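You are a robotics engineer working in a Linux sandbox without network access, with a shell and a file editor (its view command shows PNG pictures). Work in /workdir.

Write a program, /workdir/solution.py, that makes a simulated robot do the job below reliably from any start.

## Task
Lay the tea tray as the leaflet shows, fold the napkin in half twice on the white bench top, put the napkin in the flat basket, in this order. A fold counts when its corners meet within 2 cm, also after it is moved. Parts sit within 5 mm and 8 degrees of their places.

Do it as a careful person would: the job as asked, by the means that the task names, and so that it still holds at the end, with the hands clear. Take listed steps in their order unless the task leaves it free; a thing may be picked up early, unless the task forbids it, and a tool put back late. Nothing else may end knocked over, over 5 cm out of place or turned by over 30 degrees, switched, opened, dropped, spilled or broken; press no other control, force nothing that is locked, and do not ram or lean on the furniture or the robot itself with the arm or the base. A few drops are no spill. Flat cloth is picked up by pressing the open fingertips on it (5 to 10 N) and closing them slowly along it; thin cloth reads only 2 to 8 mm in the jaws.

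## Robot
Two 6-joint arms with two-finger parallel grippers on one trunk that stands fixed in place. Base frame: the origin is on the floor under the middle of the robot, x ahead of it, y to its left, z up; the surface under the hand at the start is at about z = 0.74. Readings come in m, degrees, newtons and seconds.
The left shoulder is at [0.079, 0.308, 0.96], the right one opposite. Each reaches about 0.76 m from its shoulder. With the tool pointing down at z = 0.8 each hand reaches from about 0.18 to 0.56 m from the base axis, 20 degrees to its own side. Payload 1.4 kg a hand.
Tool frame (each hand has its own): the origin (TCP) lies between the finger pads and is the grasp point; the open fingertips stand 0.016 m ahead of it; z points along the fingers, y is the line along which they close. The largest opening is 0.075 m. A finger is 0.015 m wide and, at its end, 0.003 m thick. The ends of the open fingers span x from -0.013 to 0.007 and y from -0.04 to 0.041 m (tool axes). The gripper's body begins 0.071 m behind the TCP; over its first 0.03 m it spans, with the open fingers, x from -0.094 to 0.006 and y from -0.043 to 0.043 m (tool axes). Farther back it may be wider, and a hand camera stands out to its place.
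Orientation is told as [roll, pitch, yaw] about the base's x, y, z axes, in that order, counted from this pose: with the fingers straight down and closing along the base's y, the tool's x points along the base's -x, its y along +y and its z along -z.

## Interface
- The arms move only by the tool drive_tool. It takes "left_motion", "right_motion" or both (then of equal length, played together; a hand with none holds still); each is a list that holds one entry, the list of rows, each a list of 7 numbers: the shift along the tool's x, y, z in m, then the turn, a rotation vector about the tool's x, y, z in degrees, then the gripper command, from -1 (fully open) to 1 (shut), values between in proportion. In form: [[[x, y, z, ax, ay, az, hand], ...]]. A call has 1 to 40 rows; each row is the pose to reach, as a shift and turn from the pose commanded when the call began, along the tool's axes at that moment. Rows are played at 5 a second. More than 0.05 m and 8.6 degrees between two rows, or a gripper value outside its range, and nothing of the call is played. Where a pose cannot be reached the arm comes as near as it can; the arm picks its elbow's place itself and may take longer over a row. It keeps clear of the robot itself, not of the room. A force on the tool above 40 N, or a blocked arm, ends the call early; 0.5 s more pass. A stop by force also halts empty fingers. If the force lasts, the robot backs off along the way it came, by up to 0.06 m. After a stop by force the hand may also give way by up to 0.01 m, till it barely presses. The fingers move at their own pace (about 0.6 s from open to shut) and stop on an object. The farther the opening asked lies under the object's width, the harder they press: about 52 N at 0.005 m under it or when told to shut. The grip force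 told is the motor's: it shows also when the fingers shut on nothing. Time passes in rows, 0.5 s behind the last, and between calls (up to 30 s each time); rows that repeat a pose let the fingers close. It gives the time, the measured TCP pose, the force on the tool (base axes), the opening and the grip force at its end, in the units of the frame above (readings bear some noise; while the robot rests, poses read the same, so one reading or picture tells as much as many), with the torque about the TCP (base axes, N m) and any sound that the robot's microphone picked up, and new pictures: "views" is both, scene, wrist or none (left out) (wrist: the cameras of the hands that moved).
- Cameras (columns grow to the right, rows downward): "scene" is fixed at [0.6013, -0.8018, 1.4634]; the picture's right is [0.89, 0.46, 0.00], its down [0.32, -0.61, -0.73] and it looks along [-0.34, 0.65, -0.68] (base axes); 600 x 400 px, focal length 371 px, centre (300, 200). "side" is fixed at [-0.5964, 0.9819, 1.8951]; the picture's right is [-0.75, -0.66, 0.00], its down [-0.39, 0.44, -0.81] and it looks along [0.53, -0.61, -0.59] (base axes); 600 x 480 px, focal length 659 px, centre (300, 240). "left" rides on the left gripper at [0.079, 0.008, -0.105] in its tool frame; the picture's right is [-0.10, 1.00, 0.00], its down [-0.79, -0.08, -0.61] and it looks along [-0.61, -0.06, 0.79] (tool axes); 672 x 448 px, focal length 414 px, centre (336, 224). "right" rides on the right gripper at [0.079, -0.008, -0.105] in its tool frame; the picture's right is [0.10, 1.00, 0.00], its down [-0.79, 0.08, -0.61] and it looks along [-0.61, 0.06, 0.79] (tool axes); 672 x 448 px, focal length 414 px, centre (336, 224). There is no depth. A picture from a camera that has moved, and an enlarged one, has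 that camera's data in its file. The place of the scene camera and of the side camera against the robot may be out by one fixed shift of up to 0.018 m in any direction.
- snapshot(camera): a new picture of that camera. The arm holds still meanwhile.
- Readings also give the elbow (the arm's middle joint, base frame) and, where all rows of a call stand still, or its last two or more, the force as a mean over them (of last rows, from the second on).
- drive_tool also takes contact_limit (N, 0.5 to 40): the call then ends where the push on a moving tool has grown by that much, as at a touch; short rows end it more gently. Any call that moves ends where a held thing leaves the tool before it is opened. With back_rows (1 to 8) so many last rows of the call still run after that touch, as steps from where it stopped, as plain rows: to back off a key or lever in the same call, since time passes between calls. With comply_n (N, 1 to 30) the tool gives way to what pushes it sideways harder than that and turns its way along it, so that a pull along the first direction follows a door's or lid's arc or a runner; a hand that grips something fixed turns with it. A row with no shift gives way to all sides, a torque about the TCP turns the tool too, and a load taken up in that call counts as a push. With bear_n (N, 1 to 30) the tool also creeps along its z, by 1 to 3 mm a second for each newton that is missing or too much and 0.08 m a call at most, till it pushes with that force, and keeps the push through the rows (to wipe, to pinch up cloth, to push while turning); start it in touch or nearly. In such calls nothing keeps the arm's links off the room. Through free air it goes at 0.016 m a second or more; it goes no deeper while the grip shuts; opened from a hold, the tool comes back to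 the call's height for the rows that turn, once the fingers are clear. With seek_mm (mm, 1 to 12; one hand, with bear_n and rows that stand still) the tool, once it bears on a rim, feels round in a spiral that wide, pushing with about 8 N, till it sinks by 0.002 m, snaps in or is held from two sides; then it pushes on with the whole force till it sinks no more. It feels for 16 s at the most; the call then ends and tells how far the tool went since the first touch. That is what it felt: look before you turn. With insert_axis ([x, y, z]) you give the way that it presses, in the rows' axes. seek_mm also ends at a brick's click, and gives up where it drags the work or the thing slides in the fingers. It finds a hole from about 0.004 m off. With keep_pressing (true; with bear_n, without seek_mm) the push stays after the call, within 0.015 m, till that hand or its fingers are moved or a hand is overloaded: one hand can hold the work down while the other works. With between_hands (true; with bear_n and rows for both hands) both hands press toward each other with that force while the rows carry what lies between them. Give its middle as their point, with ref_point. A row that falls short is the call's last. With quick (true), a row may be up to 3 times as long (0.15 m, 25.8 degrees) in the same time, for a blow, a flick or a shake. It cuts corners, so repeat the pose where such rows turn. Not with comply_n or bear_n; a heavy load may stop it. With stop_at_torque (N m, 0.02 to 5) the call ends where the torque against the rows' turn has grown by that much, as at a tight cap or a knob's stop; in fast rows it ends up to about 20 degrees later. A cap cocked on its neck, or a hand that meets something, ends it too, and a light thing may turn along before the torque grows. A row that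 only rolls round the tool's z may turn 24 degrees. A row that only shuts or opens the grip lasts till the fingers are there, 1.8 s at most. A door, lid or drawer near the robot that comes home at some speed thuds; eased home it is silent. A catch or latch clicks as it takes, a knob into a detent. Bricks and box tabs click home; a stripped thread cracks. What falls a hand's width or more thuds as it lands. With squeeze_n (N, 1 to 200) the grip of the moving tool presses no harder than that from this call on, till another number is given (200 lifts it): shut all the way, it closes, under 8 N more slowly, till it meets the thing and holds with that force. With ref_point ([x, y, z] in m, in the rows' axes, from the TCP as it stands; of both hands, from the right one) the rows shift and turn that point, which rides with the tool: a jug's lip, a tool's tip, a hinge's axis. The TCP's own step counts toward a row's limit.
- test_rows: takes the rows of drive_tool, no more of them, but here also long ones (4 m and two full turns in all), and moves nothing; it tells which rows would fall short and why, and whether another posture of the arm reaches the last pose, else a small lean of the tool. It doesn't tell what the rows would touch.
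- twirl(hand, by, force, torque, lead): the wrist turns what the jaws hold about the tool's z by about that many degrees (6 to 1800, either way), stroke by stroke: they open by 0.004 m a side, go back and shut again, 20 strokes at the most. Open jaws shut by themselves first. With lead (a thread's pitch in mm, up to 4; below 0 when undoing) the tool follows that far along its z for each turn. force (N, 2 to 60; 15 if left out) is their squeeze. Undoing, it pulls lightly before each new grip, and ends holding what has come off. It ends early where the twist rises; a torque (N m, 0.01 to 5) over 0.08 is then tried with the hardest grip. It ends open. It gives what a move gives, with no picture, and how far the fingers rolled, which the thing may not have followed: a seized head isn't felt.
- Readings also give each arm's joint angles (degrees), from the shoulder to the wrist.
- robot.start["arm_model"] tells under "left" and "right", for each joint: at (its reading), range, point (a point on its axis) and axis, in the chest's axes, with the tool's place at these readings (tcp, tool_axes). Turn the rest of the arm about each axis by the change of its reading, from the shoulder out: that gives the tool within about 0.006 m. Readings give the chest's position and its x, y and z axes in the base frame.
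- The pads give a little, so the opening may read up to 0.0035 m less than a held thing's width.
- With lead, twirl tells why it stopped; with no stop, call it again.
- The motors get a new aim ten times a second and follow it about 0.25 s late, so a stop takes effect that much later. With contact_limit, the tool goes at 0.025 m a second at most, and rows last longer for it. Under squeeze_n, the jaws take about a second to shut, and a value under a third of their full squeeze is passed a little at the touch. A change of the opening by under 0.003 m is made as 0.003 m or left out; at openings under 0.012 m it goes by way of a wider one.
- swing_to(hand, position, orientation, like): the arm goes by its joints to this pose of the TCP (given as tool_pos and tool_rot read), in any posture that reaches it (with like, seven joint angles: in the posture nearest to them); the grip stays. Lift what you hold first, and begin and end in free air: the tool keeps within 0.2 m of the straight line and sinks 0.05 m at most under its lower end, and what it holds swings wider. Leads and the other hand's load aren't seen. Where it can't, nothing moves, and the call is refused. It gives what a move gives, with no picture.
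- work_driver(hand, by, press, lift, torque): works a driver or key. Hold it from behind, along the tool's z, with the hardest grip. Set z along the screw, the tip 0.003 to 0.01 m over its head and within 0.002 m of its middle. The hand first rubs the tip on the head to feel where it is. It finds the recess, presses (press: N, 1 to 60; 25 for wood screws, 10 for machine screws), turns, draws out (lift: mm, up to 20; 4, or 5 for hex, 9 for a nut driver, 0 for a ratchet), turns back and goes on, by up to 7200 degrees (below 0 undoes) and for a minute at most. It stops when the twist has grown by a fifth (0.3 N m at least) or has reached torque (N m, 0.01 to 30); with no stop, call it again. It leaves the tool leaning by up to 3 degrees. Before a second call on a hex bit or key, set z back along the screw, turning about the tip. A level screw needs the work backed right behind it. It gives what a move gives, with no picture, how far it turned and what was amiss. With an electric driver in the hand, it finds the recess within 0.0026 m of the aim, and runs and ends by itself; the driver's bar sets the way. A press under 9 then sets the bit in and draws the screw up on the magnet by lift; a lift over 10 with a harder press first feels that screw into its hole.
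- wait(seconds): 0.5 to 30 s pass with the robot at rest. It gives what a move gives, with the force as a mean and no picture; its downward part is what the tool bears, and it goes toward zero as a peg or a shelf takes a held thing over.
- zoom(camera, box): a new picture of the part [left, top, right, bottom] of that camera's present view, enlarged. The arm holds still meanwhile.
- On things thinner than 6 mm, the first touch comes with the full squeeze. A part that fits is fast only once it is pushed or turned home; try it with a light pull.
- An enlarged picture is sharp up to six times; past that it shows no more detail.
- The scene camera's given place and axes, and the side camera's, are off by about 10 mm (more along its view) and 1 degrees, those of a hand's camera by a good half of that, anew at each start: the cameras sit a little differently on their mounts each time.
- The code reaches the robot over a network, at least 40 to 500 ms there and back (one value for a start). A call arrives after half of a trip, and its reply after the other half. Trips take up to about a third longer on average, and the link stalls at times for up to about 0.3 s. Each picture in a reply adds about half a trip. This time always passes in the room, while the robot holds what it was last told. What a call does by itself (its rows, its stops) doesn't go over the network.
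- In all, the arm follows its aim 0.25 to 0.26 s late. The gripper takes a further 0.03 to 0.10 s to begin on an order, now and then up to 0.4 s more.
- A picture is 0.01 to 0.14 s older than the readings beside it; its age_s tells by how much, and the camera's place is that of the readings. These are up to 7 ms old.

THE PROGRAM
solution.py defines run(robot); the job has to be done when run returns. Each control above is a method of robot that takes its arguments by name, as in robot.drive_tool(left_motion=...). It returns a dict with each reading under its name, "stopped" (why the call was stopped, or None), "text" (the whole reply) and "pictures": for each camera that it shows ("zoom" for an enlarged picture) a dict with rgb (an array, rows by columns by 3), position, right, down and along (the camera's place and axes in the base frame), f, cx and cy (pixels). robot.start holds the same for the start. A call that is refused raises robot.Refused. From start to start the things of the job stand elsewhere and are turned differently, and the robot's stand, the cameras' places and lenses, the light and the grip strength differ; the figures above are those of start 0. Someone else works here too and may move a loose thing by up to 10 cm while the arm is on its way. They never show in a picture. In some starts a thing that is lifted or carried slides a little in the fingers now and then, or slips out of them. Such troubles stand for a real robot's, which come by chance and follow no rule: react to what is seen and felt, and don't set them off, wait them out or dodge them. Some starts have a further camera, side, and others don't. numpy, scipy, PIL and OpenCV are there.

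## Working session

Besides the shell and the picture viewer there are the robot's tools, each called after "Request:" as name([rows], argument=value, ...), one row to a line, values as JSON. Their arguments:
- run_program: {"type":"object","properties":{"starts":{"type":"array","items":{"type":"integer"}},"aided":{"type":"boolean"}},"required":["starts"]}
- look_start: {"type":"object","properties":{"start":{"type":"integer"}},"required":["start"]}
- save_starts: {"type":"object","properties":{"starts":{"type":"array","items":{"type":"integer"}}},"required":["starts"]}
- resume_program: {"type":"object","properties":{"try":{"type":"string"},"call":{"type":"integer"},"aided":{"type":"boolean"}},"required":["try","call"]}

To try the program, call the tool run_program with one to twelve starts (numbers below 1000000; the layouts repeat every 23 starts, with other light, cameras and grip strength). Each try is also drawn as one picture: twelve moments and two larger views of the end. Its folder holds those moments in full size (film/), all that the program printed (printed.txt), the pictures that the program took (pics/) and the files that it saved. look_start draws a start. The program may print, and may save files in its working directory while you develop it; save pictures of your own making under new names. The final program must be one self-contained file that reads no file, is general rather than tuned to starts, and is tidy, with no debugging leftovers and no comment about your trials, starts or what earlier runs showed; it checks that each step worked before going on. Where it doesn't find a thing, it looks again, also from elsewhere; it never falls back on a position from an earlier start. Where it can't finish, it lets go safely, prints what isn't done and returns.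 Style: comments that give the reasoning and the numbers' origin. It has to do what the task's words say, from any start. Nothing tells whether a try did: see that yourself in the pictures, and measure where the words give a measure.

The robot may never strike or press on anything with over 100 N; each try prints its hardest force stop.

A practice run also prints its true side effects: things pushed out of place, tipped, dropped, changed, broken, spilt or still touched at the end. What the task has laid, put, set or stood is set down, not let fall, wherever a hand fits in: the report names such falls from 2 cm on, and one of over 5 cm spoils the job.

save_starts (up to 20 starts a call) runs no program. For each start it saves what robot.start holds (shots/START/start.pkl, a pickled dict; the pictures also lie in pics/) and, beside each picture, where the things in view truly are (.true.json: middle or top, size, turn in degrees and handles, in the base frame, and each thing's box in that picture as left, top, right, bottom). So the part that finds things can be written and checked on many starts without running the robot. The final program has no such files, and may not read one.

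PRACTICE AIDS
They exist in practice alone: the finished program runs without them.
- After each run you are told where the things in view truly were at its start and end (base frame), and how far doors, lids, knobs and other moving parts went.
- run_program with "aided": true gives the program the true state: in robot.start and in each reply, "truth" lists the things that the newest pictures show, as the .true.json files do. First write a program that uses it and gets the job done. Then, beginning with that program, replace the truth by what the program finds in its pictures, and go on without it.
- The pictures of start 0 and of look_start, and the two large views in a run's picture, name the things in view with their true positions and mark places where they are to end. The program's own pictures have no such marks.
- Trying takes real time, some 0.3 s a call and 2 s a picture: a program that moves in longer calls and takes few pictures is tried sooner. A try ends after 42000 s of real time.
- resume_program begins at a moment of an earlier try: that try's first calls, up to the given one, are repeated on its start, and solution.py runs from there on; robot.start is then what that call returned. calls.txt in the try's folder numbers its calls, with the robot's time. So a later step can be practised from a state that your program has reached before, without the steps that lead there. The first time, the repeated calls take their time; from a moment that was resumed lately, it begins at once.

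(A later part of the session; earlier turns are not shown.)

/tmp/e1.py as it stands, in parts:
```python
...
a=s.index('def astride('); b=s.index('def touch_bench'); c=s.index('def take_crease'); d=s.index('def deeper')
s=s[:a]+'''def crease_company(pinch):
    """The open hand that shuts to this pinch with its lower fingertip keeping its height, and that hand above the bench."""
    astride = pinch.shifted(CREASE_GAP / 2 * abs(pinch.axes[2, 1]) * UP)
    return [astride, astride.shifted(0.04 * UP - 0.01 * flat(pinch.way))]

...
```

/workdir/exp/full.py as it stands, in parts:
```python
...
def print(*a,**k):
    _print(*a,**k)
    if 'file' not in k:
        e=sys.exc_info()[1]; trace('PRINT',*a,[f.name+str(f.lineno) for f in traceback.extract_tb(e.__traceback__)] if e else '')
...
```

```bash
cd /workdir && cat src/85_folds.py src/90_run.py
```

```text
# ---------------------------------------------------------------- folding the napkin
#
# The napkin is 304 mm square and limp. A flap that is turned over springs back and drags its layers apart,
# so both folds are draped: the cloth is lifted till it hangs and is then laid down in the wanted shape.
# The tables give fingertip places in mm in a Sheet, and way, lean, tilt and spin in degrees.

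def crowding(room, us, vs, sheet):
    """What it costs that a rectangle of the bench is near other things; as a last resort the cloth may brush a rim."""
    points = sheet.at(*np.moveaxis(grid_over(*np.transpose([us, vs]), 10).reshape(-1, 2, 1), 1, 0))
    gaps = [(abs(thing.local(points)[:, :2]) - half).max(axis=1) for thing, half in ((room.tray, TRAY_HALF), (room.basket, BASKET_HALF))]
    gaps += [np.linalg.norm((points - part.place)[:, :2], axis=1) - part.kind.shape.radius for part in room.parts]
    gap = np.min(gaps + [room.leaflet.distance(points)])
    return strain(max(gap, 0.008), 0.035, 0.008) + 1000 * max(0, 0.008 - gap) if gap > -0.01 else np.inf


def best_sheet(ys, price, planners):
    """The sheet that is cheapest with its price and its plans, each made by planner(sheet, limit).

    Every second place and turn is tried first, and then those round the best, or all if none will do.
    """
    xs, ways = np.arange(0.26, 0.43, 0.02), rad(np.arange(0, 41, 8))
    best, best_index, least = None, None, np.inf
    for index in sorted(map(np.array, product(*(range(len(values)) for values in (xs, ys, ways)))), key=lambda index: (index % 2 == 0).any()):
        if best and (index % 2 == 0).any() and abs(index - best_index).max() > 1:
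            continue
        sheet = min((Sheet(np.array([xs[index[0]], ys[index[1]] + nudge, BENCH]), ways[index[2]]) for nudge in (0, -0.007, 0.007)), key=price)
        cost = price(sheet)
        for planner in planners:
            cost += planner(sheet, least - cost).cost if cost < least else 0
        if cost < least:
            best, best_index, least = sheet, index, cost
    if not best:
        raise Trouble('there is no room on the bench to fold the napkin in')
    trace('SHEET', best.origin, round(np.degrees(best.way)), round(least, 1))
    return best


# First fold: both hands pinch the centre line, so that the halves hang down equally, and draw it toward the
# robot till the napkin lies behind it as a strip. Rows: v from the strip's crease, z, lean.
# The hems, 140 mm below the pinch, first graze the bench and so come to trail; a slack lay would tuck them under.
FIRST_LAY = [(223, 175, 12), (223, 145, 12), (213, 127, 12), (148, 120, 12), (108, 95, 15), (73, 60, 35), (40, 28, 38), (18, 6, 38)]
# With 55 mm between the fingertips the ridge is high enough to be held.
RIDGE_GAP = 0.055


def first_stations(arm, line, half, strip, tilt, spin):
    def station(sheet, u, v, z, lean, leans, *more):
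        return Station(sheet.pinch(arm, u - arm.sign * half, v, z, 0, lean, -tilt * np.sign(spin), spin), ((), leans, (), ()), *more)
    in_air = (12, -12, 22, -24)
    return ([station(line, 0, 0, 0, -0.3, (), RIDGE_GAP, lambda pinch: raised([pinch], 0.05)), station(line, 0, 0, 175, 0, in_air)]
            + [station(strip, 152, v, z, lean, in_air if z > 90 else (-12,)) for v, z, lean in FIRST_LAY[:-1]]
            + [station(strip, 152, *FIRST_LAY[-1], (-12,), 0.016, lambda pinch: [pinch.backed(0.05)])])


def plan_first_fold(planner, line, half, strip, limit=np.inf):
    """Each hand keeps one tilt throughout, since a change would twist the crease; it has its camera outside if it can.

    Tilted fingers press with a corner and may gather too much cloth, so a tilt is dear.
    """
    hands, extra = [], 0.0
    for arm in planner.gauges:
        best, least, price = None, limit - extra, 0.0
        for tilt, side in sorted(product((0, 8, 16, 24, 32), (1, -1)), key=lambda style: style[0] - 10 * style[1]):
            stations, cost = first_stations(arm, line, half, strip, tilt, 90 * side * arm.sign), tilt * (tilt + 24) / 32 + 1 - side
            total = cost + planner.arrange([[station] for station in stations], least - cost).cost
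            if total < least:
                best, least, price = stations, total, cost
        if not best:
            return NO_PLAN
        hands, extra = hands + [best], extra + price
    plan = planner.arrange(list(zip(*hands)), limit - extra)
    return plan._replace(cost=plan.cost + extra)


def strip_spot(planner, line, half):
    """Where the strip is best laid: in easy reach for this fold and, unless sliding it comes cheaper, for the next."""
    def pick_or_slide(strip, limit):
        # The cloth may come to lie 15 mm nearer to the trunk than it was meant to.
        return Plan(min(plan_pick(planner, strip.moved(0, -15), min(limit, DEAREST_PICK)).cost, SLIDE_PRICE), None)
    return best_sheet(line.origin[1] + np.arange(-0.06, 0.22, 0.02), partial(crowding, planner.room, (0, 305), (0, 235)),
                      [pick_or_slide, partial(plan_first_fold, planner, line, half)])


def first_fold(room, attempt):
    """Fold the flat napkin to a strip with its crease toward the robot."""
    cloth, square, planner = room.cloth, room.cloth.squared(0.0), Planner(room)
    left, right = cloth.middle_of_side(-square.u), cloth.middle_of_side(square.u)
    # The pinches sit 22 and 28 mm inside the side hems, and a new attempt tries 4 mm farther in; much more, and the ends flare.
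    line, half = Sheet((left + right) / 2, heading(right - left) + np.pi / 2).moved(-3, 0), apart(left, right) * 500 - 25 - 4 * attempt
    probe('flat', line, half)
    strip = strip_spot(planner, line, half)
    stages = plan_first_fold(planner, line, half, strip).stages
    for arm in room.body.arms:
        room.park(arm)
    pinch_shut(room, stages[0], RIDGE_GAP, lean_on(room, stages[0], RIDGE_GAP, 11))
    probe('pinched', line)
    move(room, [raised(stages[0], 0.012)], 0.004)
    move(room, stages[1:4], 0.014)
    move(room, stages[3:4], rows=6)
    check_cloth(stages[3])
    room.napkin = strip.moved(152, 74)
    move(room, stages[4:-1])
    move(room, stages[-1:], 0.008)
    probe('laid', strip)
    let_go(room, stages[-1])


# Second fold, taking up: the right hand grips the crease at the strip's left end and lifts it, turning so
# that the end of the strip stands on edge like a fin. The left hand can then grip the fin's free corner,
# both its layers, by their faces.
FIN_GAP = 0.064
FIN_LIFT = [(28, 20, 45, 10, 35, -8, -65), (50, 43, 80, 25, 45, -5, -35), (68, 58, 98, 45, 45, 0, 0)]
# Where the fin's free corner hangs, and where the corner is to be in the left hand (tool axes, from the fingertips).
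FIN_CORNER, BITE = (6, 157, 32), np.array([-0.031, 0.0, -0.012])
# Each hand's row while the strip hangs from both: v, z over the table's, way, lean, tilt, spin; and its leeway.
HANGING = {'left': ((122, 0, -90, 25, 0, -100), ((), (-10, 10, 20, 30), (12, 24), (-15,))),
           'right': ((18, -8, 5, 55, 0, 0), ((15, -15), (-10, 10), (), ()))}
HANG_HEIGHT = 305
# These grips are delicate and leave the arms little leeway; where they cost too much, the strip is slid elsewhere first.
DEAREST_PICK, SLIDE_PRICE = 9, 16


def hanging(room, sheet, u, z, twist=0):
    """Stations that hold the strip's end level. `twist` turns the right hand toward the way that the strip is drawn."""
    stations = []
    for arm in room.body.arms:
        (v, higher, way, lean, tilt, spin), leeway = HANGING[arm.side]
        stations.append(Station(sheet.pinch(arm, u, v, z + higher, way, lean, tilt, spin + twist * (arm.sign < 0)), leeway))
    return stations


def fin_company(pinch):
    """The two pinches from which the left hand looks at the corner, and the one from which it goes in."""
    return [pinch.backed(0.085).shifted(side * pinch.axes[:, 1]) for side in (-0.03, 0.03)] + [pinch.backed(0.04)]


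def plan_pick(planner, strip, limit=np.inf):
    left, right = planner.gauges
    crease = Station(strip.pinch(right, 19, 14, 1, 0, 20, -10, -90), ((10, -10, -20), (8, -6), (), ()), CREASE_GAP, crease_company)
    lifts = [Station(strip.pinch(right, *row), ((-15,), (10,), (), ())) for row in FIN_LIFT]
    corner = strip.pinch(left, *FIN_CORNER, -90, 35, 0, -130)
    grip = Station(corner.shifted(-corner.axes @ BITE), ((20,), (10, -10), (), ()), FIN_GAP, fin_company)
    rise = [Station(strip.pinch(left, 37, 128, 72, -90, 30, 0, -120), ((), (10, 20), (12, 24), ())),
            Station(strip.pinch(right, 45, 25, 110, 25, 50, 0, 0), ((-15,), (-10,), (), ()))]
    return planner.arrange([[crease], [lifts[0]], [lifts[1]], [grip, lifts[2]], rise, hanging(planner.room, strip, 40, 200),
                            hanging(planner.room, strip, 20, HANG_HEIGHT)], limit)


def plan_slide(planner, strip, goal, limit=np.inf):
    """Both shut hands lean on the strip's centre line, pointing away from their shoulders, and go with it."""
    def station(sheet, arm, u):
        way = np.degrees(arm.bearing(strip.at(u, 74))[0] - strip.way)
        return Station(sheet.pinch(arm, u, 74, 0, way, 15, 0, 0), ((20, -20, 40, -40), (-10, 10, 20), (), ()),
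                       company=lambda pinch: raised([pinch], 0.05))
    return planner.arrange([[station(sheet, arm, u) for arm, u in zip(planner.gauges, (55, 245))]
                            for sheet in (strip, strip.halfway(goal), goal)], limit)


def slide_strip(room, strip):
    """Slide the strip to where its end is easy to take. Pressed by two fingertips, both layers go along."""
    planner = Planner(room)

    def price(goal):
        return 20 * apart(goal.origin, strip.origin) + sum(crowding(room, (0, 305), (0, 150), sheet) for sheet in (goal, strip.halfway(goal)))
    # It may end a centimetre short of its goal, or beyond it.
    picks = [lambda goal, limit, by=by: plan_pick(planner, goal.moved(by, by), limit) for by in (-7, 7)]
    goal = best_sheet(room.basket.place[1] + np.arange(0.22, 0.46, 0.02), price, picks + [partial(plan_slide, planner, strip)])
    stages = plan_slide(planner, strip, goal).stages
    for arm in room.body.arms:
        room.park(arm)
    pushes = lean_on(room, stages[0], 0.0, 7)
    room.napkin = goal.moved(152, 74)
    move(room, stages[1:] + stages[-1:], 0.008, pushes=pushes)
    probe('slid', goal)
    unpress(room, stages[-1], pushes)
    move(room, [raised(stages[-1], 0.05)], 0.008)
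    room.park(room.body.left)


def handy_strip(room):
    """The frame of the strip, once it lies where its end can be taken."""
    strip = room.cloth.near_left(room.napkin.way)
    if not plan_pick(Planner(room), strip, DEAREST_PICK).stages:
        probe('slide', strip)
        slide_strip(room, strip)
        find_napkin(room, FOLDED_EDGE)
    return room.cloth.near_left(room.napkin.way)


def take_corner(room, strip, grip, fin):
    """Grip the fin's free corner with the left hand, which first looks at it from two sides."""
    views, looks = [], fin_company(grip)[:2]
    hover(room, looks[0], FIN_GAP)
    for look in looks:
        move(room, [[look]])
        room.body.settle([grip.arm], 0.002, 1)
        views.append(room.body.look(grip.arm))
    expected = strip.at(*FIN_CORNER)
    corner = raised_corner(room, views, expected, expected - fin.tips)
    corner = probe('corner', strip, corner, 2)
    if np.linalg.norm(corner - expected) > 0.045:
        raise Trouble('the end of the strip has not come up')
    grip = grip.shifted(corner - grip.tips - grip.axes @ BITE)
    if room.gauge(grip.arm, alone=True, touching=True)(grip.reached(grip.arm.goal), FIN_GAP) < -0.004:
        raise Trouble('there is no room for the left hand at the corner')
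    move(room, [[grip.backed(0.04)], [grip]], 0.008)
    room.body.settle([grip.arm], 0.0015, 2)
    change_jaws(room, [grip], 0.012)
    shut(room, [grip])
    try:
        check_cloth([grip], 0.0014)
    except Trouble:
        change_jaws(room, [grip], FIN_GAP)
        move(room, [[grip.backed(0.085)]], 0.008)
        raise


def take_end(room, strip, attempt):
    """Take the strip by its left end with both hands and lift it till it hangs free."""
    left, right = room.body.arms
    stages = plan_pick(Planner(room), strip).stages
    if not stages:
        raise Trouble('the hands do not reach the end of the strip')
    room.park(left)
    take_crease(room, stages[0][0], strip.v, 2 + 2 * attempt)
    grip, fin = stages[3]
    move(room, stages[1:3] + [[fin]])
    room.body.settle([right], 0.002, 2)
    probe('fin', strip)
    try:
        take_corner(room, strip, grip, fin)
    except Trouble:
        # The end goes back the way it came, so that the strip lies flat for another attempt.
        room.park(left)
        move(room, [stages[2], stages[1], raised(stages[0], 0.006)], 0.008)
        let_go(room, [right.pinch])
        raise
    move(room, stages[4:], 0.014)
    check_cloth(stages[-1])
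    probe('hang', strip)


# Second fold, laying: rows (u, z, twist) in a Sheet that has the strip's free end at u = 0. The end grazes the
# bench, is dragged till its layers lie straight, and half of the strip is paid out behind it.
SECOND_LAY = [(-90, HANG_HEIGHT, 0), (-80, 280, 12), (-52, 260, 24), (20, 242, 36), (78, 222, 40), (118, 198, 40), (135, 165, 36),
              (146, 144, 32)]
# Then the held end goes back over the laid half, the jaws turning to lie flat: the left hand's row, the right one's.
FOLD_BACK = [((114, 122, 130, -86, 32, 0, -97), (111, 17, 127, 0, 55, 0, 0)),
             ((72, 122, 92, -82, 42, 0, -94), (68, 17, 93, 0, 52, 0, -38)),
             ((40, 122, 51, -77, 50, 0, -91), (31, 17, 56, 0, 48, 0, -68)),
             ((19, 122, 20, -75, 55, 0, -90), (8, 17, 28, 0, 45, 0, -85))]
BACK_LEEWAY = ((15, -15), (10, -10), (12, 24), ()), ((15,), (-10, -20), (), (20,))
LOWER_CORNER = (0, 138)


def plan_lay(planner, spot, limit=np.inf):
    stages = [hanging(planner.room, spot, *row) for row in SECOND_LAY]
    stages += [[Station(spot.pinch(arm, *row), leeway) for arm, row, leeway in zip(planner.gauges, rows, BACK_LEEWAY)]
               for rows in FOLD_BACK]
    stages[-1][0] = stages[-1][0]._replace(gap=0.016, company=lambda pinch: [pinch.shifted(-0.012 * UP), pinch.backed(0.05)])
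    stages[-1][1] = stages[-1][1]._replace(gap=0.02, company=lambda pinch: [pinch.shifted(-0.035 * spot.v)])
    return planner.arrange(stages, limit)


def lay_spot(room):
    """Where the second fold is best made: in easy reach, and so that the packet can be drawn into the basket."""
    planner = Planner(room)
    return best_sheet(room.basket.place[1] + np.arange(0.22, 0.46, 0.02),
                      lambda sheet: crowding(room, (-70, 185), (-15, 170), sheet) + detour(room, sheet),
                      [partial(plan_stow, planner), partial(plan_lay, planner)])


def second_fold(room, attempt):
    """Fold the strip to a packet that has its crease on the right, toward the basket."""
    left, right = room.body.arms
    even_corners(room, STRIP_CORNERS, BENCH + 0.002)
    was_moved(room, room.basket)
    strip, spot = handy_strip(room), lay_spot(room)
    probe('strip', strip)
    stages = plan_lay(Planner(room), spot).stages
    take_end(room, strip, attempt)
    room.napkin = spot.moved(76, 64)
    move(room, stages[:1], 0.012)
    move(room, stages[:1], rows=5)
    probe('over', spot)
    move(room, stages[1:6])
    probe('drawn', spot)
    move(room, stages[6:-4])
    probe('apex', spot)
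    # Halfway back the left hand's camera sees the lower corner, and the rest of the way is aimed at that.
    move(room, stages[-4:-2], 0.01)
    lower = expected = spot.at(*LOWER_CORNER)
    for _ in range(3):
        lower, sure = flat_corner(room, room.body.look(left), lower, spot.v - spot.u)
        if sure:
            break
        move(room, [[pinch.shifted(lower - expected) for pinch in stages[-3]]], 0.008)
    # The corner that shows is that of the longer of two layers; the aim is halfway between theirs.
    lower = lower + 0.0035 * spot.u
    lower = probe('lower', spot, lower, 0)
    # The upper corner creeps outward once it is let go.
    lower = lower + 0.002 * spot.u - 0.008 * spot.v
    move(room, [[pinch.shifted(lower - expected) for pinch in stage] for stage in stages[-3:] + stages[-1:]], 0.008)
    probe('down', spot)
    change_jaws(room, [right.pinch.opened(0.016)], 0.02)
    move(room, [[right.pinch.shifted(0.006 * UP - 0.035 * spot.v)]], 0.008)
    last = left.pinch._replace(tips=at_height(lower - left.pinch.axes @ BITE, BENCH + 0.009))
    move(room, [[last]] * 2, 0.006)
    probe('low', spot)
    let_go(room, [last])
    move(room, [raised([left.pinch], 0.03)])


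# ---------------------------------------------------------------- into the basket
#
# Hung from one pinch the packet would fall open. So it is drawn along the bench by its crease, which keeps
# the layers trailing in line, and over the basket's rim.

# The grip is near the closed corner, where it drags no layer over another: mm in from the crease and from the near side.
BITE_DEPTH, BITE_ALONG, PIN_GAP = 16, 40, 0.07
# Held off its middle, the packet trails square to the basket when it is drawn this many degrees aslant.
SLANT = 26
# Rows (u, v, z, lean) in the lane. The crease's drooping ends must clear the rim, and the hand keeps
# advancing as it comes down, so that the layers stay taut.
INTO_BASKET = [(0, 205, 62, 40), (0, 144, 66, 40), (0, 64, 54, 35), (0, 18, 42, 30), (0, 4, 26, 24), (0, 0, 11, 20)]


def basket_sheet(room):
    """The frame in the basket's middle whose v leads out over its left side."""
    return Sheet(room.basket.place, np.pi / 2 + wrapped(4 * room.basket.yaw) / 4)


def lane(room):
    """The frame where the pinch is to end for the packet to lie in the basket's middle; v leads back along its way."""
    square = basket_sheet(room)
    return Sheet(square.at(BITE_ALONG - 83, BITE_DEPTH - 74), square.way - rad(SLANT))


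def detour(room, packet):
    """What it costs that the packet has too short a run to swing into the lane."""
    aside, run, _ = lane(room).local(packet.at(152 - BITE_DEPTH, BITE_ALONG))
    return max(0, abs(aside) - 0.6 * (run - INTO_BASKET[0][1])) / 20


def scoop_company(grip):
    """The wide open hand with its lower fingertip just under the crease, beside it, and above that."""
    under, beside = (grip.opened(FULL_GAP).shifted(-back * flat(grip.way)) for back in (0.01, 0.036))
    return [under, beside, beside.shifted(0.04 * UP)]


def plan_stow(planner, packet, limit=np.inf, crease=152):
    (left, right), way_in, leeway = planner.gauges, lane(planner.room), ((), (-10, 10), (10, 20, -10, -20), ())
    pin = Station(packet.pinch(left, 40, 72, 0, -90, 30, 0, 0), ((15, -15, 30, -30), (-10, 10), (), ()), PIN_GAP,
                  lambda pinch: raised([pinch], 0.04))
    grip = packet.pinch(right, crease - BITE_DEPTH, BITE_ALONG, 1, 90, 35, 0, 90)
    stages = [[pin, Station(grip, ((), (), (10, -10, -20), ()), FULL_GAP, scoop_company)],
              [Station(grip.shifted(0.008 * packet.u + 0.021 * UP), leeway)]]
    stages += [[Station(way_in.pinch(right, u, v, z, SLANT, lean, 0, 90), leeway)] for u, v, z, lean in INTO_BASKET]
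    return planner.arrange(stages, limit)


def take_packet(room, pin, grip):
    """Slide the right hand's lower finger under the crease and shut it, while the left hand holds the layers in place."""
    left, right = room.body.arms
    under, beside, above = scoop_company(grip)
    room.park(right)
    hover(room, pin.shifted(0.04 * UP), PIN_GAP)
    hover(room, above, FULL_GAP)
    check_unmoved(room, right)
    touch_bench(room, beside, beside.tips[2] - grip.tips[2])
    move(room, [raised([beside], 0.005), raised([under], 0.002)], 0.005)
    room.body.settle([right], 0.001, 2)
    move(room, [raised([pin], 0.016), [pin]], 0.005)
    pushes = press(room, [pin], 7)
    for attempt in range(3):
        bite = deeper(grip, attempt)
        if attempt:
            change_jaws(room, raised(scoop_company(bite)[:1], 0.002), FULL_GAP)
        change_jaws(room, [bite.opened(0.012)], 0.012)
        shut(room, [bite])
        # Under 2.3 mm the jaws hold only the outer layer, which they would draw off the inner one.
        if right.gap > 0.0023:
            break
    unpress(room, [pin], pushes)
    move(room, [raised([pin], 0.04)], 0.008)
    room.park(left)
    check_cloth([grip])


def stow(room, attempt):
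    """Draw the packet into the basket."""
    was_moved(room, room.basket)
    packet = room.cloth.near_left(room.napkin.way)
    crease = packet.local(room.cloth.hem(packet.at(100, BITE_ALONG), packet.u))[0]
    probe('packet', packet, crease)
    stages = plan_stow(Planner(room), packet, crease=crease).stages
    if not stages:
        raise Trouble('the hands do not reach the folded napkin')
    pin, grip = stages[0]
    take_packet(room, pin, deeper(grip, attempt))
    probe('gripped', packet)
    move(room, stages[1:2], 0.008)
    move(room, stages[2:3], 0.01)
    check_cloth(stages[2])
    room.napkin = Sheet(room.basket.place, basket_sheet(room).way - np.pi / 2)
    probe('entry', basket_sheet(room))
    move(room, stages[3:-1])
    move(room, stages[-1:], 0.008)
    probe('in', basket_sheet(room))
    let_go(room, stages[-1], 0.04)
    was_moved(room, room.basket)


# ---------------------------------------------------------------- evening the corners
#
# The top layer has the longest way round a crease and tends to come short of the others. So one fingertip
# holds those by the band that shows, while the other one closes toward it and takes the top layer along.

# The corners, by their signs of u and v, at which layers are to meet after one fold and after two.
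STRIP_CORNERS, PACKET_CORNERS = ((1, 1), (-1, 1)), ((-1, -1), (-1, 1))
# The opening at the start of a tuck, and the longest stroke that leaves no hump.
TUCK_GAP, LONGEST_TUCK = 0.055, 0.017


def plan_tuck(room, corner, slant):
    """The pinch for a tuck at this slant to the hem, or None; it is as near to the corner as walls and trunk allow."""
    inward = np.cos(slant) * corner.across + np.sin(slant) * corner.along
    # To stand wholly on cloth, the moving fingertip must be 18 mm in.
    for along in max(4, 18 - 1000 * TUCK_GAP * np.sin(slant)) + np.array([0, 12, 24, 36]):
        pinch = Pinch(corner.arm, corner.at(4, along) + TUCK_GAP / 2 * inward - 0.001 * UP, wrapped(2 * heading(inward) + np.pi) / 2, 0, 0, 0)
        station = Station(pinch, ((), (10, -10, 20, -20, 30), (), (180, -180)), TUCK_GAP, lambda pinch: raised([pinch], 0.05))
        stages = Planner(room).arrange([[station]], 3 + along / 8).stages
        if stages:
            trace('tuck', round(np.degrees(slant)), round(along), round(np.degrees(stages[0][0].lean)))
            return stages[0][0], inward
    return None, inward


def tuck(room, corner, top):
    """Slide the top layer's corner toward a corner of the outline; False if the hand does not reach."""
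    # The stripe's end tells about 3 mm too little of what is short along it.
    pinch, inward = plan_tuck(room, corner, np.clip(heading(top) + rad(10), 0, rad(60)))
    if not pinch:
        trace('no tuck')
        return False
    pushes, stroke = lean_on(room, [pinch], TUCK_GAP, 8), min(np.linalg.norm(top) / 1000, LONGEST_TUCK)
    # The jaws move by 3 mm at the least, and the hand goes half as far, so that the holding fingertip stays put.
    count, end = int(stroke / 0.0034), pinch.shifted(-stroke / 2 * inward)
    move(room, [[end]], rows=count, gaps={end.arm: TUCK_GAP - np.linspace(0, stroke, count + 1)[1:]}, pushes=pushes)
    move(room, [[end]], rows=2, pushes=pushes)
    unpress(room, [end], pushes)
    move(room, [raised([end], 0.05)], 0.008)
    return True


def even_corners(room, corners, level):
    """Tuck the top layer, at this level, till it meets the others; gives whether it is seen within the task's 20 mm."""
    waiting, shorts, tucks, troubles = list(corners), {}, dict.fromkeys(corners, 0), 0
    while waiting and troubles < 3:
        signs = waiting[0]
        try:
            corner, top = view_corner(room, signs, level)
            shorts[signs] = np.linalg.norm(top)
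            probe('corners', room.napkin, (signs, corner, top))
            # Under about 12 mm the holding fingertip finds no band to stand on.
            if shorts[signs] > 12.5 + tucks[signs] and tucks[signs] < 4 and tuck(room, corner, top):
                tucks[signs] += 1
                waiting = [signs] + [other for other in corners if other != signs]
            else:
                del waiting[0]
        except Trouble as trouble:
            print(f'Trying again: {trouble}.')
            troubles += 1
            back_off(room)
            was_moved(room, room.basket)
            find_napkin(room, FOLDED_EDGE)
    return not waiting and max(shorts.values()) < 20




# ---------------------------------------------------------------- the job

def work_napkin(room, step, folds, worked):
    """Do a step that starts from so many folds, again if need be, till the napkin's outline shows that it worked."""
    for attempt in range(4):
        if room.cloth.folds != folds:
            raise Trouble('the napkin does not lie in the shape that this step needs')
        try:
            step(room, attempt)
        except Trouble as trouble:
            print(f'Trying again: {trouble}.')
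            set_cloth_down(room)
            back_off(room)
        find_napkin(room, FOLDED_EDGE)
        if worked(room.cloth):
            return
    raise Trouble('four attempts did not do it')


def fold_napkin(room):
    find_napkin(room, BENCH + 0.001)
    work_napkin(room, first_fold, 0, lambda cloth: cloth.folds == 1)
    work_napkin(room, second_fold, 1, lambda cloth: cloth.folds == 2)
    even_corners(room, PACKET_CORNERS, BENCH + 0.003)


def put_napkin_away(room):
    # A crease that stands high shows beyond the basket's wall, so a part of the outline may lie outside.
    work_napkin(room, stow, 2, lambda cloth: np.percentile(abs(room.basket.local(cloth.outline)[:, :2]).max(axis=1), 80) < BASKET_HALF + 0.005)


def check_folds(room):
    if not even_corners(room, PACKET_CORNERS, BASKET_FLOOR + 0.003):
        raise Trouble('the corners of the napkin are not seen to meet')


def run(robot):
    room = Room(Body(robot))
    steps = [(survey, 'finding the things'), (lay_tray, 'laying the tea tray'), (fold_napkin, 'folding the napkin twice'),
             (put_napkin_away, 'putting the napkin in the basket'), (check_folds, 'evening the corners of the napkin')]
    try:
        while steps:
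            steps[0][0](room)
            del steps[0]
    except Exception as trouble:
        print(f'Giving up: {trouble}.')
    finally:
        print('Not done: ' + ', '.join(name for _, name in steps) + '.' if steps else 'All done.')
        for leave in (set_cloth_down, back_off, *(partial(Room.park, arm=arm) for arm in room.body.arms)):
            with suppress(Exception):
                leave(room)
```

```bash
cd /workdir && cat t147.py; ls runs/053_start324/pics | tail -32 | tr '\n' ' '; echo; sed -n '/===== fold/,/===== away/p' runs/053_start324/trace.txt | cut -c1-160; cat src/80_napkin.py
```

```text
from off import *
import sys
# t147.py RUN_start calls... : raw pictures
L=loadlog(sys.argv[1]); ims=[];lab=[]
for e in L['log']:
    if str(e['n']) in sys.argv[3:] and e['r'].get('pictures'):
        im=pic(e)['rgb'][::-1,::-1]; ims.append((255*(np.clip(im/np.percentile(im,97),0,1))**.7).astype(np.uint8)); lab.append(e['n'])
sheet(ims,int(sys.argv[2]),'v/a.png',lab)
579_right.json 579_right.png 583_right.json 583_right.png 620_right.json 620_right.png 622_right.json 622_right.png 625_right.json 625_right.png 627_right.json 627_right.png 629_right.json 629_right.png 641_right.json 641_right.png 643_right.json 643_right.png 645_right.json 645_right.png 656_right.json 656_right.png 658_right.json 658_right.png 672_right.json 672_right.png 674_right.json 674_right.png 686_right.json 686_right.png 688_right.json 688_right.png 
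423 ===== fold clock 694 real 2524
430 CLOTH [0.314,0.308] [0.451,0.054,0.74] 2 1.0
430 flat 74.8 75.0 126
430 SHEET [0.3,0.102,0.74] 24 17.0
442 slow 2.2 2.0
444 pinched 2.0 2.0
449 laid 2.0 1.8
456 CLOTH [0.152,0.314] [0.441,-0.008,0.74] 22 1.0
458 corners 75.0 74.6 +1+1 r [-3,2]
461 corners 75.0 74.6 -1+1 l [6,2]
464 LANDMARK Basket [1.1,0.,0.7] 0.2
464 SHEET [0.32,0.03,0.74] 32 5.5
464 strip 75.0 74.6
466 edge -9
475 slow 2.0
478 fin 75.0 1.8
485 corner 64.0 1.8 [3,153,40]
488 slow 2.2
490 hang 2.0 1.8
492 over 2.0 1.8
493 drawn 2.0 1.8
494 apex 2.0 1.8
496 lower 2.0 1.8 [6,144,0]
497 down 2.0 1.8
500 low 2.0 19.6
506 CLOTH [0.162,0.154] [0.413,0.009,0.74] 29 0.99
509 corners 75.0 75.0 -1-1 l [7,0]
511 corners 75.0 75.0 -1+1 l [15,10]
511 tuck 44 4 0
525 corners 75.0 75.0 -1+1 l [10,2]
527 corners 75.0 75.0 -1-1 l [6,0]
527 ===== away clock 927 real 4065
# ---------------------------------------------------------------- seeing the napkin

NAPKIN = Kind('napkin', None, [((0.14, 0.8), (-0.1, 0.035))], None)
NAPKIN_SIDE = 0.304
FOLDED_EDGE = BENCH + 0.005  # about how high its edges stand once it is folded
CLOTH_GRID = grid_over([0.13, -0.62], [0.76, 0.42], 0.001)


class Sheet(namedtuple('Sheet', 'origin way')):
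    """A frame on the bench, in millimetres and degrees: v runs toward the compass direction `way`, u to its right."""

    @property
    def u(self):
        return flat(self.way - np.pi / 2)

    @property
    def v(self):
        return flat(self.way)

    def at(self, u, v, z=0):
        return at_height(self.origin, BENCH) + (u * self.u + v * self.v + z * UP) / 1000

    def local(self, points):
        return (points - self.at(0, 0)) @ np.c_[self.u, self.v, UP] * 1000

    def moved(self, u, v):
        return Sheet(self.at(u, v), self.way)

    def halfway(self, other):
        return Sheet((self.origin + other.origin) / 2, (self.way + other.way) / 2)

    def pinch(self, arm, u, v, z, way, lean, tilt, spin):
        return Pinch(arm, self.at(u, v, z), self.way + rad(way), *rad([lean, tilt, spin]))


def off_tray(room, points):
    """The tray's wood is reddish too, so it must not count as cloth."""
    return (abs(room.tray.local(points)[..., :2]) > TRAY_HALF + 0.008).any(axis=-1)


class Cloth:
    """The napkin's outline as seen from above, pieced together from pictures; its edges lie about `level`."""

    def __init__(self, room, views, level):
        red, shown = np.zeros((2, *CLOTH_GRID.shape[:2]))
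        for view in (view.without(room.parts) for view in views):
            red += view.from_above(tint_of(view, NAPKIN), CLOTH_GRID, level)
            shown += view.from_above(view.clear, CLOTH_GRID, level)
        red = red / np.maximum(shown, 0.9) * off_tray(room, np.insert(CLOTH_GRID, 2, BENCH, axis=-1))
        # Closing by 15 mm takes out the white stripes.
        mask = cv2.morphologyEx((red > 0.5).astype(np.uint8), cv2.MORPH_CLOSE, np.ones((15, 15)))
        contour = max(cv2.findContours(mask, cv2.RETR_EXTERNAL, cv2.CHAIN_APPROX_NONE)[0], key=len, default=())
        if len(contour) < 120:
            raise Trouble('the napkin is not to be seen')
        columns, rows = contour[:, 0].T
        self.outline = np.insert(CLOTH_GRID[rows, columns], 2, BENCH, axis=1)
        self.sure = cv2.erode((shown > 0.9).astype(np.uint8), np.ones((15, 15)))[rows, columns] > 0
        (x, y), self.size, degrees = cv2.minAreaRect(self.outline[:, :2].astype(np.float32))
        self.middle, self.way, self.level = np.array([x, y, BENCH]), rad(degrees), level

    @property
    def folds(self):
        """How many of its two sides are halved; None if a side is neither whole nor half, within 3 cm."""
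        halved = [side < 0.75 * NAPKIN_SIDE for side in self.size]
        if all(abs(side - NAPKIN_SIDE / (1 + half)) < 0.03 for side, half in zip(self.size, halved)):
            return sum(halved)
        return None

    def farthest(self, direction):
        return self.outline[(self.outline @ direction).argmax()]

    def hem(self, point, outward):
        """Where the line through a point leaves the outline in this direction."""
        near = self.outline[abs((self.outline - point) @ cross(UP, outward)) < 0.007]
        if not len(near):
            raise Trouble('the napkin has an odd shape')
        reach = (near - point) @ outward
        return point + np.median(reach[reach > reach.max() - 0.008]) * outward

    def middle_of_side(self, outward):
        """The point of a side that lies halfway between the two hems that meet it."""
        along = cross(UP, outward)
        ends = [self.hem(self.farthest(outward + way) - 0.018 * outward, way) for way in (along, -along)]
        return self.hem((ends[0] + ends[1]) / 2, outward)

    def squared(self, way):
        """The frame in the outline's middle that runs along its sides and most nearly this way."""
        return Sheet(self.middle, way + wrapped(4 * (self.way - way)) / 4)

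    def near_left(self, way):
        """The frame in the near left corner that runs along the near side, a crease.

        The crease's rounded back shows about 5 mm inside of where a finger meets it.
        """
        rough = self.squared(way)
        quarter = np.ptp(rough.local(self.outline)[:, 0]) / 4
        a, b = (self.hem(rough.at(u, 0), -rough.v) for u in (-1.3 * quarter, 1.3 * quarter))
        sheet = Sheet(a, heading(b - a) + np.pi / 2)
        left = self.hem(sheet.at(0, 35), -sheet.u)
        return Sheet(self.hem(left + 0.02 * sheet.u, -sheet.v), sheet.way).moved(-25, -6)


def outline_near(room, spot, level):
    """Look at the napkin, which lay about this spot, till all of its outline has been seen, or nearly all; else None.

    The two arms' pictures disagree by some millimetres, so the right one, which grips the creases, looks first.
    """
    views, cloth = [], None
    for arm, swing in zip([room.body.right] * 4 + [None] * 3, (0, -35, 35, -60, 0, 60, -30)):
        views += islice(looks_at(room, spot, [swing], 0, 0.38, arm), 1)
        with suppress(Trouble):
            cloth = Cloth(room, views, level)
            if cloth.sure.mean() > 0.97:
                break
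            spot = cloth.outline[~cloth.sure].mean(axis=0)
    return cloth if cloth and cloth.sure.mean() > 0.8 else None


def find_napkin(room, level):
    """Take the napkin's outline: where it should be, or else wherever looks over the whole bench show it."""
    way = room.napkin.way if room.napkin else 0.0
    room.cloth = room.napkin and outline_near(room, room.napkin.origin, level)
    for looks in (OVERVIEW[:4], OVERVIEW[4:]):
        with suppress(Trouble):
            room.cloth = room.cloth or outline_near(room, Cloth(room, looks_everywhere(room, looks), level).middle, level)
    if not room.cloth:
        raise Trouble('the napkin is not to be seen')
    room.napkin = room.cloth.squared(way)
    trace('CLOTH', np.round(room.cloth.size, 3), room.cloth.middle, round(np.degrees(room.napkin.way)), round(room.cloth.sure.mean(), 2))


def check_unmoved(room, arm):
    """What a hand's camera shows of the napkin's outline must lie about where it was taken; gives that part of it."""
    now = Cloth(room, [room.body.look(arm)], room.cloth.level)
    near = now.outline[now.sure & (np.linalg.norm(now.outline - arm.tips(), axis=1) < 0.2)]
    if len(near) > 60 and np.percentile(cKDTree(room.cloth.outline).query(near)[0], 70) > 0.022:
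        raise Trouble('the napkin has been moved')
    return now


def flat_corner(room, view, near, outward):
    """The corner, pointing `outward`, of cloth that lies flat within 5 cm of a place, and whether it shows in full."""
    cloth = Cloth(room, [view], BENCH + 0.002)
    reach = np.where(np.linalg.norm(cloth.outline - near, axis=1) < 0.05, cloth.outline @ outward, -np.inf)
    if not np.isfinite(reach.max()):
        return near + 0.015 * outward, False
    return cloth.outline[reach.argmax()], cloth.sure[reach.argmax()]


class Corner(namedtuple('Corner', 'arm place across along')):
    """A corner of the outline as one arm sees it, and the directions that lead in from it across and along the stripes."""

    def at(self, across, along):
        return self.place + (across * self.across + along * self.along) / 1000


def top_corner(view, cloth, corner):
    """How far the top layer's corner lies inside a corner of the outline (mm across and along), or None.

    Its hems do not show against the layers below, but the end of its first white stripe does, 30 mm from that corner.
    The stripe is followed outward from 66 mm in, where those of the lower layers are covered.
    """
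    across, along = np.arange(12, 84), np.arange(66, -14, -2)
    white = ramp(view.colour[..., 2] / view.colour[..., 0], 0.7, 0.9)
    # A stripe is 8 mm wide, with red on both sides, and the next one lies 40 mm farther in.
    sides, middles = ([sample(white, view.pixels(corner.at(across[:, None] + by, along[:, None, None]))) for by in (-reach, reach)]
                      for reach in (8, 1.5))
    lines = np.minimum(*middles) - np.maximum(*sides) - 0.4
    hem = (cloth.hem(corner.at(20, along[0]), -corner.across) - corner.place) @ corner.across * 1000
    lines[0, abs(across - hem - 40) > 20] = -np.inf
    totals = np.array(list(accumulate(lines, lambda before, row: row + maximum_filter1d(before, 3))))
    row, column = np.unravel_index(totals.argmax(), totals.shape)
    return np.array([across[column] - 30, along[row]]) if totals.max() > 8 else None


def view_corner(room, signs, level):
    """The corner that lies this way (signs of u and v) from the napkin's middle, and the top layer's corner in it."""
    across, along = -signs[0] * room.napkin.u, -signs[1] * room.napkin.v
    outward = -across - along
    # Leaning back, the hand looks steeply enough to see over the basket's near wall.
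    for view in looks_at(room, room.cloth.farthest(outward) - 0.025 * outward, (0, -35, 35), -10, 0.3):
        cloth = Cloth(room, [view], level)
        index = (cloth.outline @ outward).argmax()
        corner = Corner(view.arm, at_height(cloth.outline[index], level), across, along)
        top = top_corner(view, cloth, corner)
        if cloth.sure[index] and top is not None:
            return corner, top
    raise Trouble('the corners of the napkin are not to be seen')


def raised_corner(room, views, near, outward):
    """The corner, pointing `outward`, of cloth that stands in the air near a place, where two sight lines cross."""
    across_rays = []
    for view in views:
        pixels = grid_over([0.5, 0.5], view.size, 1).swapaxes(0, 1)
        red = tint_of(view, NAPKIN) * view.without(room.parts).clear * off_tray(room, view.on_level(pixels, TRAY_RIM))
        expected, beyond = view.pixels(np.array([near, near + 0.01 * outward]))
        pieces = cv2.connectedComponents(((red > 0.5) & (np.linalg.norm(pixels - expected, axis=2) < 90)).astype(np.uint8))[1]
        sizes = np.bincount(pieces.ravel())
        cloth = pixels[(pieces > 0) & (sizes[pieces] > 60)]
        if not len(cloth):
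            raise Trouble('the raised corner of the napkin is not to be seen')
        ray = unit(view.rays(cloth[(cloth @ (beyond - expected)).argmax()]))
        across_rays.append(np.eye(3) - np.outer(ray, ray))
    return np.linalg.solve(sum(across_rays), sum(plane @ view.place for plane, view in zip(across_rays, views)))
```

```bash
cd /workdir && python3 t147.py 053_start324 3 576 590 592 605 620 634 636 639 640 641 && python3 -c "
from PIL import Image; print(Image.open('v/a.png').size)"
```

```text
(2016, 1344)
```

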